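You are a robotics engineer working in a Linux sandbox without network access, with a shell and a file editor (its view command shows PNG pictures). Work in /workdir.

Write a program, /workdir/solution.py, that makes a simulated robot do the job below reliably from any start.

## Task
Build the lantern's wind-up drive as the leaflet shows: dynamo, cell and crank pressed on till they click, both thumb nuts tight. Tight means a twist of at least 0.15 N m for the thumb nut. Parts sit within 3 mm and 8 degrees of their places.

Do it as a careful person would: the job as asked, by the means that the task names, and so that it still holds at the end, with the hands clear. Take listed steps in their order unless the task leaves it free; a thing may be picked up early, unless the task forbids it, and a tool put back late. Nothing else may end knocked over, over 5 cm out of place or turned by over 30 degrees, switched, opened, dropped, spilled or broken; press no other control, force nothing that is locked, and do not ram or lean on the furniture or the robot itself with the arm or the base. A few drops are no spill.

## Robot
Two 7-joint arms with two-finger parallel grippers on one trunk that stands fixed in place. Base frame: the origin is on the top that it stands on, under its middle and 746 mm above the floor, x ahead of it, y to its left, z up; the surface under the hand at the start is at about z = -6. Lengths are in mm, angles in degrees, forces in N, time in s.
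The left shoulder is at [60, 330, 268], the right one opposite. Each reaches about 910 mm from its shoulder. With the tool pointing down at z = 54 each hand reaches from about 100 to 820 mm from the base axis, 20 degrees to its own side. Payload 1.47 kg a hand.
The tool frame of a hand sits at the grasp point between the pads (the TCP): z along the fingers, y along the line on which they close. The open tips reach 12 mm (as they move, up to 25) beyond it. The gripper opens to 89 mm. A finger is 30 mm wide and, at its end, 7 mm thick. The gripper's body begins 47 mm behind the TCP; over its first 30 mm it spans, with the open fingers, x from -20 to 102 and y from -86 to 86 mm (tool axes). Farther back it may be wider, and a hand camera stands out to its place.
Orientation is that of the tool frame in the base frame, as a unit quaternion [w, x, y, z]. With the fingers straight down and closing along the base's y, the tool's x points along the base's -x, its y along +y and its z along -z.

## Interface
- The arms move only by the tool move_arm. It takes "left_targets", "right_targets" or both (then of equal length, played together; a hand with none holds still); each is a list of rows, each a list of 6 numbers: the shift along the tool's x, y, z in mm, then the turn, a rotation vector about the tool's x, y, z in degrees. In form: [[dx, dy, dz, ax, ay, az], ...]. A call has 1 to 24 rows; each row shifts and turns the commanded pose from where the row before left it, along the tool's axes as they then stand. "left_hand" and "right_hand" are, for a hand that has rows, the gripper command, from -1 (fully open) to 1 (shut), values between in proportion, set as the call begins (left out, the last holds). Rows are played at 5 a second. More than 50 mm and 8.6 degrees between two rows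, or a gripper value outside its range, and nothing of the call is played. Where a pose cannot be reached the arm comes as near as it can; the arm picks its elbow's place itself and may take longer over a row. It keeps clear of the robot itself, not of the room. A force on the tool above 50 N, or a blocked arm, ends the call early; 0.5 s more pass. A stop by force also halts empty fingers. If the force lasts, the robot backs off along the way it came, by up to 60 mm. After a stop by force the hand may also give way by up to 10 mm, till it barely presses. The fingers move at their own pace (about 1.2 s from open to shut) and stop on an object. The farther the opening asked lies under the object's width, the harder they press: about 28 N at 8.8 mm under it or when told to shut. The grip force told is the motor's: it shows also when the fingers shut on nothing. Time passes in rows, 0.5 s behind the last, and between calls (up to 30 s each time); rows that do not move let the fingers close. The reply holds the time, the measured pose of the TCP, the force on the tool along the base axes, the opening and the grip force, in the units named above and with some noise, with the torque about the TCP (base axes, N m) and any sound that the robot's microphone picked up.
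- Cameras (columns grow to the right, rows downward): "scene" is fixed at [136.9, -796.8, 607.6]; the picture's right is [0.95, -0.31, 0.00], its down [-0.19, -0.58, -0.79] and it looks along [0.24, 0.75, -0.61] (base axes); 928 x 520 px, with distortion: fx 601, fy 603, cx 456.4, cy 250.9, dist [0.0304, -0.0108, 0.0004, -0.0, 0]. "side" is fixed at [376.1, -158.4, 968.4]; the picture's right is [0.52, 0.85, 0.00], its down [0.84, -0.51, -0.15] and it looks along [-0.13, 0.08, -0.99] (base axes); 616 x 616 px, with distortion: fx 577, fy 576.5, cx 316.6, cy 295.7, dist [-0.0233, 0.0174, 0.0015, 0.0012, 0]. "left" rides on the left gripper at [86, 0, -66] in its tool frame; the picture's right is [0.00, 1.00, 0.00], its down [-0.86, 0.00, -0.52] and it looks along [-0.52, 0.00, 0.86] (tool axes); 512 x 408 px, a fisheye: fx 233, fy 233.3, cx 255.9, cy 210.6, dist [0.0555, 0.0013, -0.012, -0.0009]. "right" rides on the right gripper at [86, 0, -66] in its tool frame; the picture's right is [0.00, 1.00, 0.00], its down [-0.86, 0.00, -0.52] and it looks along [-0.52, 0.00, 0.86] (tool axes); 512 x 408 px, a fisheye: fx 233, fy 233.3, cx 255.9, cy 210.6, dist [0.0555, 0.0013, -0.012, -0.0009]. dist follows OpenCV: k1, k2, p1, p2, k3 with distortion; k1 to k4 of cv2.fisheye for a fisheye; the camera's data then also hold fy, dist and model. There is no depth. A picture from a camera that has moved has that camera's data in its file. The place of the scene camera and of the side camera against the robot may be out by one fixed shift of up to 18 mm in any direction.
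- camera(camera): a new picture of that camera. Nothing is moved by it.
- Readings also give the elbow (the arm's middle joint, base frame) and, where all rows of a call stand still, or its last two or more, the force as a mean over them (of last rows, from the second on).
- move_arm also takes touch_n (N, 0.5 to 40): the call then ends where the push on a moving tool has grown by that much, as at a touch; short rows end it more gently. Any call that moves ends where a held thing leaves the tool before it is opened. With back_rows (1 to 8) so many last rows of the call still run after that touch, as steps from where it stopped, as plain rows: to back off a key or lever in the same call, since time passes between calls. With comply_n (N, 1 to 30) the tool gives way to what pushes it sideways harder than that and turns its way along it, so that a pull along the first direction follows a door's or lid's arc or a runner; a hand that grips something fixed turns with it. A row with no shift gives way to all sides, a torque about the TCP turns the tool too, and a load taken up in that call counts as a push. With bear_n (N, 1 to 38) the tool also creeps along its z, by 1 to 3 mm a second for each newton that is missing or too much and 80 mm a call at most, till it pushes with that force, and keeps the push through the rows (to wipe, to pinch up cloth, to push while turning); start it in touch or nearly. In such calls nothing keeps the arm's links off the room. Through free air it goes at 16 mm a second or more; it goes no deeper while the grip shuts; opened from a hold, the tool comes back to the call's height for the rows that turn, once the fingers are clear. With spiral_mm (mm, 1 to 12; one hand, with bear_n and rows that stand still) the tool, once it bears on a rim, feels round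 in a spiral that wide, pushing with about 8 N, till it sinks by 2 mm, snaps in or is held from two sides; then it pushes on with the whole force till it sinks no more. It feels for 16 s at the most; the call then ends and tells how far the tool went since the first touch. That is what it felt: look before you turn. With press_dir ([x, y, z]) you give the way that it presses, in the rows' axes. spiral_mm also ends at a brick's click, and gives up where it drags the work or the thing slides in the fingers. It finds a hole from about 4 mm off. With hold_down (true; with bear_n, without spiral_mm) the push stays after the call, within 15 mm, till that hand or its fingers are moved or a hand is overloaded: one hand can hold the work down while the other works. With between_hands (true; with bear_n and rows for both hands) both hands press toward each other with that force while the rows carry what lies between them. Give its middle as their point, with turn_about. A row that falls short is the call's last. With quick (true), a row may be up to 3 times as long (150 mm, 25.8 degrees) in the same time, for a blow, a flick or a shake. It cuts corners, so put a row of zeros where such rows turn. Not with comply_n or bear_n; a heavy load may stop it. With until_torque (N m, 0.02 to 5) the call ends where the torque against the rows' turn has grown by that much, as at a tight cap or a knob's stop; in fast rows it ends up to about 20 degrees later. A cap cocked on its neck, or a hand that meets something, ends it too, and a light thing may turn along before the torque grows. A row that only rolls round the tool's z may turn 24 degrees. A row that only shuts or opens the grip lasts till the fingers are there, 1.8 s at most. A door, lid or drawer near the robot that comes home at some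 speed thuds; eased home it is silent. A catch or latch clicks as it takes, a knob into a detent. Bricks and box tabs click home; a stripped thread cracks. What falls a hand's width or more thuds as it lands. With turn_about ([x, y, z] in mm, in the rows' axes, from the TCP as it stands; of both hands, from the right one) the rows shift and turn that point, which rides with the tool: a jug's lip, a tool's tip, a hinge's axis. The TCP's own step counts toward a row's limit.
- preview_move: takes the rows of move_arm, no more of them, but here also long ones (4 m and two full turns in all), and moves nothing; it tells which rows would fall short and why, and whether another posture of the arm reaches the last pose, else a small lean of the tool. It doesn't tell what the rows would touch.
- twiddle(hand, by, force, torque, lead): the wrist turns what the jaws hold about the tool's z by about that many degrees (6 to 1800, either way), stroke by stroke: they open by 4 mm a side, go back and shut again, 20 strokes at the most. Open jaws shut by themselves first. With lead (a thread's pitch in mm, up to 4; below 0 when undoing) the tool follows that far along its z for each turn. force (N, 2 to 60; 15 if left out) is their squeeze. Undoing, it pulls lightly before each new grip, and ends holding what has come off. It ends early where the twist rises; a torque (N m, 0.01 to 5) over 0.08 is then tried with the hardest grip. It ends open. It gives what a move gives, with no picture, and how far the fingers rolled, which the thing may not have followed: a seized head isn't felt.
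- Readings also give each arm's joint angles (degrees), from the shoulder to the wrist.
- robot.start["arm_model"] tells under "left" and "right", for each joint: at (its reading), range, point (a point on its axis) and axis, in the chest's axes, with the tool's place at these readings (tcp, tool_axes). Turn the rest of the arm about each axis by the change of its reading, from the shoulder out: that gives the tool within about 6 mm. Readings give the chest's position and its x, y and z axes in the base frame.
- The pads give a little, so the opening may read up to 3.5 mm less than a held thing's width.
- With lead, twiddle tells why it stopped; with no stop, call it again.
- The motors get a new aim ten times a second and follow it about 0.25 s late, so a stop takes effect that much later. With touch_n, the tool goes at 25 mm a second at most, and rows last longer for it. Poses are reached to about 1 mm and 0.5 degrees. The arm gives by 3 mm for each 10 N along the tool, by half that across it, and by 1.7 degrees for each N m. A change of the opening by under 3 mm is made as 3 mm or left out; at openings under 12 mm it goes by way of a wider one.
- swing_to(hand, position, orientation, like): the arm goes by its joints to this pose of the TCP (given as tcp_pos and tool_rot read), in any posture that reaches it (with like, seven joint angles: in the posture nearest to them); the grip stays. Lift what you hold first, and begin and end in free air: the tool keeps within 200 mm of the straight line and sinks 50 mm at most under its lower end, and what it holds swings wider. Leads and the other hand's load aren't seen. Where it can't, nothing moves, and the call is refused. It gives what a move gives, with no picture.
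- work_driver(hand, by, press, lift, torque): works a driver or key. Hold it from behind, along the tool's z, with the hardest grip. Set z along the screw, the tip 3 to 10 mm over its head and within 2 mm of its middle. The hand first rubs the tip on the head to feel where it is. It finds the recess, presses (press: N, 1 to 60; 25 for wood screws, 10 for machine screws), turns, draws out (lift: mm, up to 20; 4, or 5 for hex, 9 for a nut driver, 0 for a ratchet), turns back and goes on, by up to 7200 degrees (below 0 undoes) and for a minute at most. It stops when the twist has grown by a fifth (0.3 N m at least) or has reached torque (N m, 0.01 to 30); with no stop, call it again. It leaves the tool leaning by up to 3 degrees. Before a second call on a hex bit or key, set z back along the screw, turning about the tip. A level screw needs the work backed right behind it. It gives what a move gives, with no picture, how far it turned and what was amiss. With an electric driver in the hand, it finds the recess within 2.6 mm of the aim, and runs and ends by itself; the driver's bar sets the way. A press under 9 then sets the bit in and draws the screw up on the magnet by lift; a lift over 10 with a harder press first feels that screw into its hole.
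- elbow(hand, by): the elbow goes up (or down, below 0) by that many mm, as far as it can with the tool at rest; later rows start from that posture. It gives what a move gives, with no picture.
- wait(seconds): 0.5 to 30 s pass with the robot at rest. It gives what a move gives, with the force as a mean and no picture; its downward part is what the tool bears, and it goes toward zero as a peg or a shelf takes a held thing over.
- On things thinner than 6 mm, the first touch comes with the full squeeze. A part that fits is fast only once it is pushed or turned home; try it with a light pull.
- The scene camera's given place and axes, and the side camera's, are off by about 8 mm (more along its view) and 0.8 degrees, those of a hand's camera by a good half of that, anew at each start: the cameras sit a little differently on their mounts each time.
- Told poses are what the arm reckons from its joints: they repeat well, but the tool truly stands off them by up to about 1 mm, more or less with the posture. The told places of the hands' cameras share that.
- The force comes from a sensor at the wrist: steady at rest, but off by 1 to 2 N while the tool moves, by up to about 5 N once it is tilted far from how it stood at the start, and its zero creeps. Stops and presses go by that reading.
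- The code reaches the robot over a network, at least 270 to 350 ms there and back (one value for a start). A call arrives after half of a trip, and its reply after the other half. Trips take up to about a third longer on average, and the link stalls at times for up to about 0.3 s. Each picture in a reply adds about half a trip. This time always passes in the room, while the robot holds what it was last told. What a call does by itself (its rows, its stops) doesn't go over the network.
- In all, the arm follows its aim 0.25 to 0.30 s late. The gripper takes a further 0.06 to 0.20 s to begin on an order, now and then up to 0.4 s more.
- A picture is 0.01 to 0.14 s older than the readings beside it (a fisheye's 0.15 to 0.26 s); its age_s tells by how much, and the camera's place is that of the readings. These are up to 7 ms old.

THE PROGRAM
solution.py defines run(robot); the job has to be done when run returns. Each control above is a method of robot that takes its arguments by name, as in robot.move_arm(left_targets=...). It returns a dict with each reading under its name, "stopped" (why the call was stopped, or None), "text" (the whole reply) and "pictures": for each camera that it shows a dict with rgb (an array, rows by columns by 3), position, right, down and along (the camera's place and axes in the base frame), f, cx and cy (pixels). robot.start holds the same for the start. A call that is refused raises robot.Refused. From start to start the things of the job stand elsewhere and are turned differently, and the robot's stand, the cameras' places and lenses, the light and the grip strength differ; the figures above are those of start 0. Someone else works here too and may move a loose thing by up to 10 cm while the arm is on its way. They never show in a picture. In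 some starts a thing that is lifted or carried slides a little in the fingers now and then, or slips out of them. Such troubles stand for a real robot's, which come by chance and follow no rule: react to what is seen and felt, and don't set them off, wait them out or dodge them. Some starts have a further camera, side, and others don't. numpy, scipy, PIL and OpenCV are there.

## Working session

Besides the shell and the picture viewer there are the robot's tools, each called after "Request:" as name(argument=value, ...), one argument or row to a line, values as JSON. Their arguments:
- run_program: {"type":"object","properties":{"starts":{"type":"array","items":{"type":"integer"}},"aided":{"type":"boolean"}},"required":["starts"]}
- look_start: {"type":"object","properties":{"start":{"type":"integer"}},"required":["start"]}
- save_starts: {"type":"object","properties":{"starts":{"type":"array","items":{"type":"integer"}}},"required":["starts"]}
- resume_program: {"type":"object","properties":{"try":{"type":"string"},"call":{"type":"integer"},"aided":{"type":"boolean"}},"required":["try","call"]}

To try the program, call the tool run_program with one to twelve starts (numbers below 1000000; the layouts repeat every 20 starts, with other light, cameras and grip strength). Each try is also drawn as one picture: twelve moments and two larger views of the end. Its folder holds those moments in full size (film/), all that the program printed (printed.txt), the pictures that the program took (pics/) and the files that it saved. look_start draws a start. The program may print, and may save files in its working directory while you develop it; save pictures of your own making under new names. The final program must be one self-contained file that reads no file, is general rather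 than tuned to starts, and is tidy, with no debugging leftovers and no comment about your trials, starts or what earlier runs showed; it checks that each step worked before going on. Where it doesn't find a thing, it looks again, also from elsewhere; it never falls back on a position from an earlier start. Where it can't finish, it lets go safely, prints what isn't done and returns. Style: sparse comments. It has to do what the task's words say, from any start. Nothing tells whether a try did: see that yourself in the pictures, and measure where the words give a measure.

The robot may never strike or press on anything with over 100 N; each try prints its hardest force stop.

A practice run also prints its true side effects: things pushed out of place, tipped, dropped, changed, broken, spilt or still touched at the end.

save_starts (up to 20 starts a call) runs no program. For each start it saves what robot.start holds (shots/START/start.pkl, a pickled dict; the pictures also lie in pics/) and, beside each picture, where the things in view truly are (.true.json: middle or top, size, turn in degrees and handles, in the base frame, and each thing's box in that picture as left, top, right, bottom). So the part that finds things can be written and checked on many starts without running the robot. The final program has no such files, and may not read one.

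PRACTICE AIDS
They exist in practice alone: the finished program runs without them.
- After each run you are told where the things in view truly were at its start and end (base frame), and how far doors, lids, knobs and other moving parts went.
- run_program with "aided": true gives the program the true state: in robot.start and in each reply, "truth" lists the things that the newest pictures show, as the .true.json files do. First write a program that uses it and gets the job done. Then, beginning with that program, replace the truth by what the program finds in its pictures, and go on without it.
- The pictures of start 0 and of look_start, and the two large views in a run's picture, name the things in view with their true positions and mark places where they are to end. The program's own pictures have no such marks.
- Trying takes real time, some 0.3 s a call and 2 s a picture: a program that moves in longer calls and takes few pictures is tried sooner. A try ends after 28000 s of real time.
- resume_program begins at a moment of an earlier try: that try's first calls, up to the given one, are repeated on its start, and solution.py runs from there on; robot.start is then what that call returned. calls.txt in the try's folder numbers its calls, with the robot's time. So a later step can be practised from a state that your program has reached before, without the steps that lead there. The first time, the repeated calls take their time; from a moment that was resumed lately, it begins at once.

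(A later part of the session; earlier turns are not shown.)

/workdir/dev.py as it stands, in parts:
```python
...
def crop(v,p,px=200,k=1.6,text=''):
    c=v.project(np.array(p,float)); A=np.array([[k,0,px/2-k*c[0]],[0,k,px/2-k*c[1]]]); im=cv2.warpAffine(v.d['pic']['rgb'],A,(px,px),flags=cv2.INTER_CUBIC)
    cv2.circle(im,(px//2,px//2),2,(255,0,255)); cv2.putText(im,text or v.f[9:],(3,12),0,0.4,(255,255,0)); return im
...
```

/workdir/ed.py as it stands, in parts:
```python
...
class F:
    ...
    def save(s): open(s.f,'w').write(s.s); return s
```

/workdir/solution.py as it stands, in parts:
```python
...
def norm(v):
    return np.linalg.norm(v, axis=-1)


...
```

```bash
cd /workdir && cat > /tmp/s.py <<'EOF'
import numpy as np
# order: axle3 axle2 axle1 yellow blue white plate dynamo cell nut nut crank ; crank turn
E={416:([378,-15,43,380,18,43,382,50,43,382,50,44,380,18,54,378,-15,73,381,28,69,384,82,27,350,89,28,375,-62,77,386,117,77,377,-32,99],-93),
417:([342,-35,43,341,-2,43,341,30,43,341,30,43,341,-2,53,342,-36,73,341,8,68,341,63,26,307,67,27,342,-82,76,340,98,76,342,-53,98],-89),
418:([325,-118,47,323,-86,47,321,-53,47,321,-53,47,323,-86,57,325,-119,77,323,-76,72,319,-21,30,285,-18,31,328,-166,80,318,14,80,325,-136,102],-90),
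419:([395,-139,41,395,-106,41,396,-74,41,397,-73,42,396,-106,52,394,-139,71,396,-96,67,397,-41,25,363,-35,26,393,-186,75,398,-6,75,394,-157,97],-91),
420:([389,-193,47,387,-160,47,384,-128,47,384,-128,47,387,-160,57,389,-193,77,385,-149,72,381,-95,30,346,-93,31,394,-240,80,377,-61,80,391,-210,102],-85),
421:([314,-87,42,314,-54,42,313,-22,42,313,-22,42,314,-54,52,314,-87,71,313,-43,67,313,11,25,279,15,26,315,-134,75,312,46,75,315,-104,97],-89),
422:([316,-26,40,320,7,40,325,39,40,324,39,41,320,6,51,316,-27,70,322,16,66,329,71,24,296,81,25,310,-73,74,334,106,74,313,-44,96],-98),
423:([359,-126,40,361,-94,40,363,-61,40,363,-61,40,361,-93,50,359,-127,70,362,-84,65,365,-29,23,332,-22,24,357,-174,73,367,6,73,358,-145,95],-93),
424:([376,-71,39,374,-38,39,373,-6,39,372,-6,39,374,-38,49,376,-71,69,374,-28,64,371,27,22,336,30,23,378,-118,72,369,62,72,378,-88,95],-86),
425:([363,-160,48,364,-128,48,366,-95,48,366,-96,48,364,-128,58,362,-161,77,364,-117,73,368,-63,31,334,-56,32,360,-208,81,369,-28,81,362,-178,103],-92),
428:([393,-26,39,396,7,39,399,39,39,399,39,39,396,7,49,393,-26,69,397,17,64,402,72,22,369,80,23,389,-73,72,405,106,72,392,-44,95],-96),
433:([np.nan]*3+[355,99,45,352,132,45,352,131,45,354,99,55,357,67,75,354,109,70,350,164,28,316,167,29,360,19,78,347,199,78,358,50,100],-86)}
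want=np.array([[42.5,0,39],[10,0,39],[-22.5,0,39],[-22.5,0,38.5],[10,0,48.5],[42.5,0,68],[0,0,64],[-55,0,22],[-60,-34,23],[90,0,72],[-90,0,72],[59.5,0,94.7]])
for n,(e,yaw) in E.items():
    P=np.reshape(e,(12,3)).astype(float); o=(P[9]+P[10])/2; x=P[9]-P[10]; x/=np.linalg.norm(x); y=np.cross([0,0,1],x); o[2]=P[1,2]-39
    d=np.linalg.norm((P-o)@np.array([x,y,[0,0,1]]).T-want,axis=1)
    print(n,'worst %.1f mm'%np.nanmax(d),'crank off %.1f deg'%(yaw-np.degrees(np.arctan2(x[1],x[0]))))
from PIL import Image, ImageDraw
import glob,os
fs=sorted(glob.glob('runs/022_start433/pics/*.png'),key=lambda f:int(os.path.basename(f).split('_')[0]))
fs=[f for f in fs if 425<int(os.path.basename(f).split('_')[0])][:20]
S=Image.new('RGB',(1280,816))
for q,f in enumerate(fs):
    i=Image.open(f).convert('RGB').crop((64,20,448,326)).resize((256,204),Image.BICUBIC); ImageDraw.Draw(i).text((3,3),os.path.basename(f),fill=(255,255,0)); S.paste(i,(q%5*256,q//5*204))
S.save('/tmp/a.png')
EOF
python3 /tmp/s.py; cmp solution.py runs/022_start433/solution.py && echo "solution.py is the file that was run"; cat runs/022_*/printed.txt | sort | uniq -c
```

```text
416 worst 1.6 mm crank off 0.5 deg
417 worst 1.9 mm crank off 0.4 deg
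418 worst 1.6 mm crank off -3.2 deg
419 worst 1.8 mm crank off 0.6 deg
420 worst 1.6 mm crank off -0.4 deg
421 worst 1.1 mm crank off 0.0 deg
422 worst 1.9 mm crank off -0.4 deg
423 worst 1.9 mm crank off 0.2 deg
424 worst 1.7 mm crank off 1.1 deg
425 worst 1.1 mm crank off 0.9 deg
428 worst 1.3 mm crank off -0.9 deg
433 worst 1.2 mm crank off -0.1 deg
solution.py is the file that was run
     12 Done: the drive is built, its three press fits have clicked and both nuts are tight.
      1 Trying again: something is in the way at the thumb nut
      1 Trying again: the cell is not where it was
      2 Trying again: the cell slipped out
      2 Trying again: the crank slipped out
      2 Trying again: the thumb nut slipped out
      1 Trying again: the top plate slipped out
```

View /tmp/a.png

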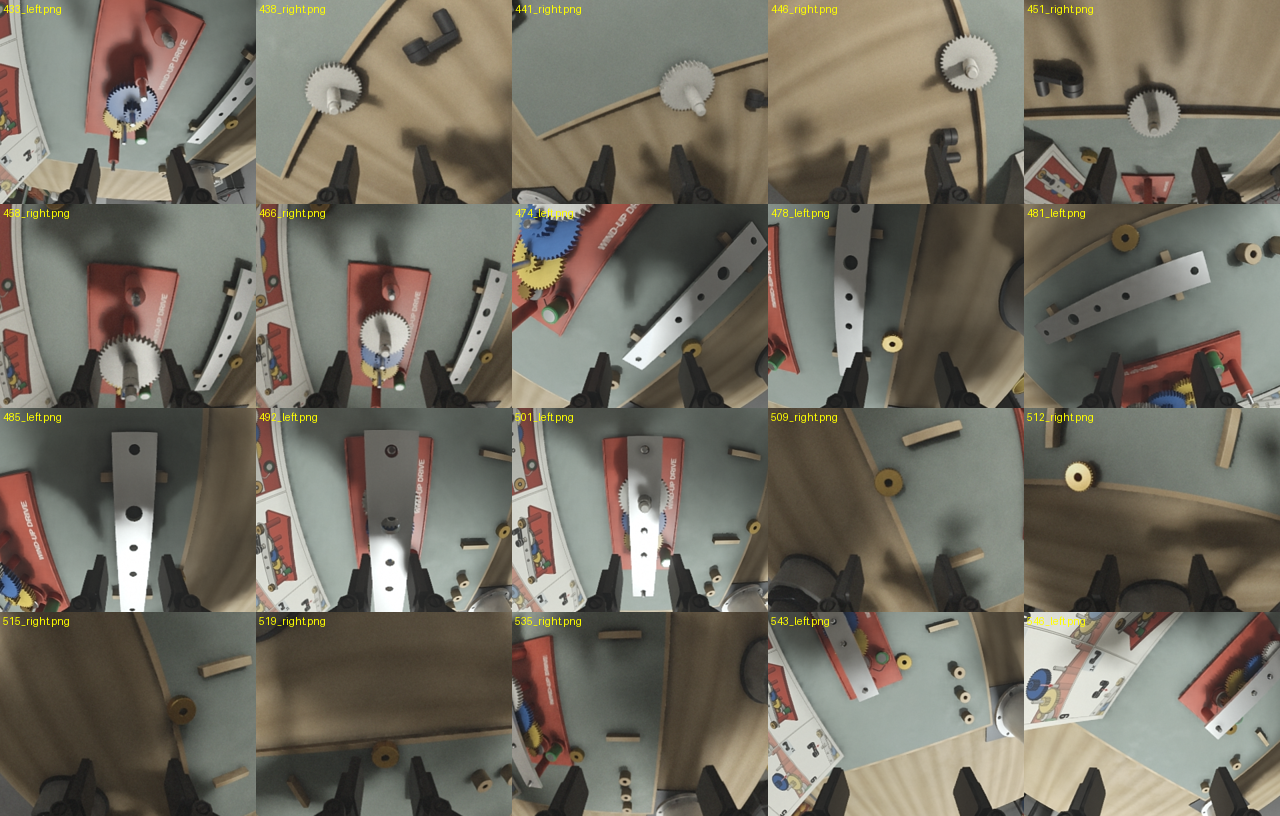

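View /workdir/runs/022_start428/film.png

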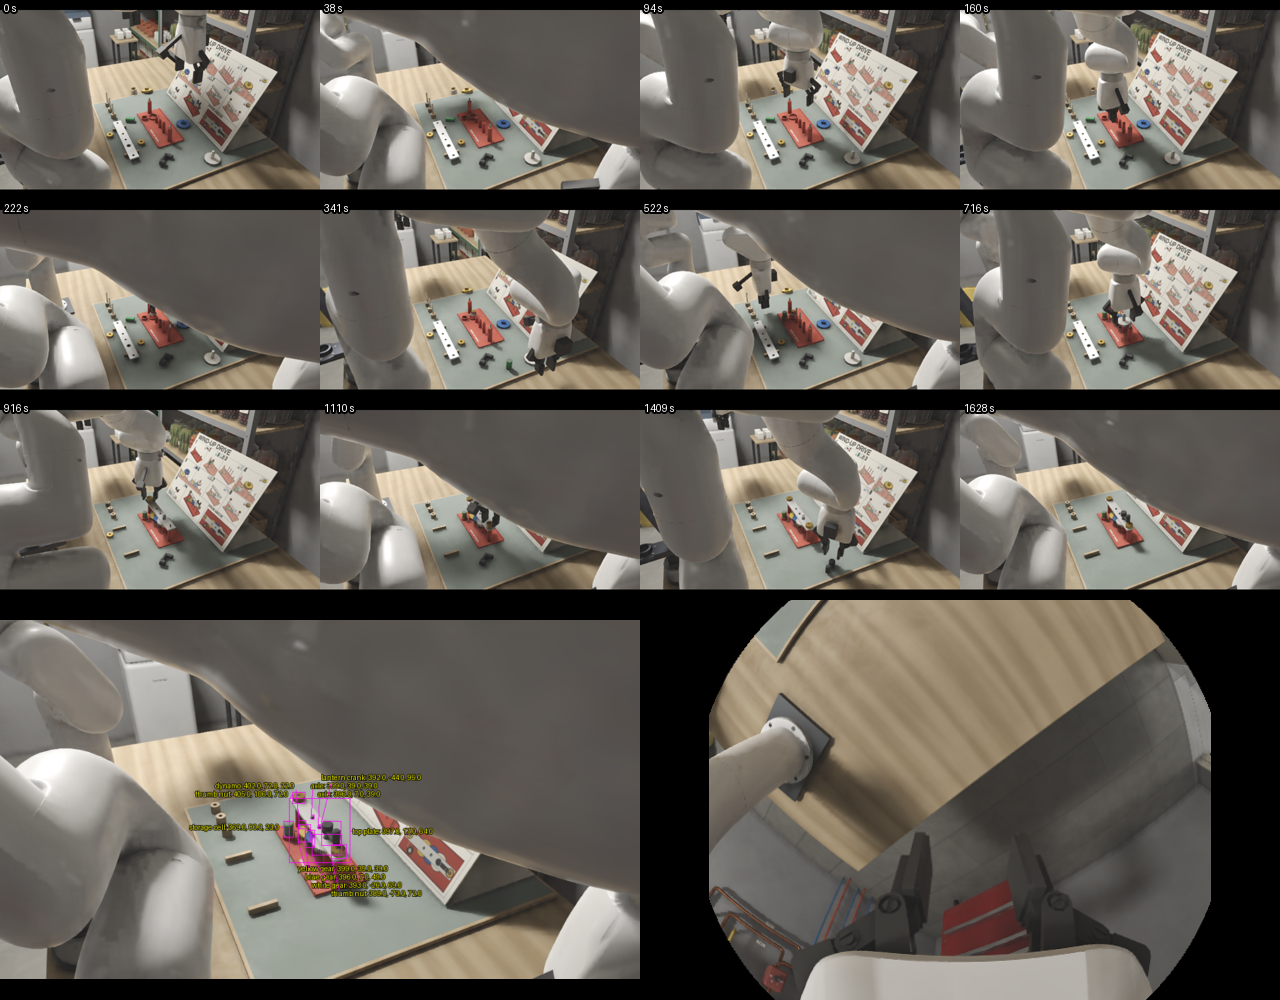

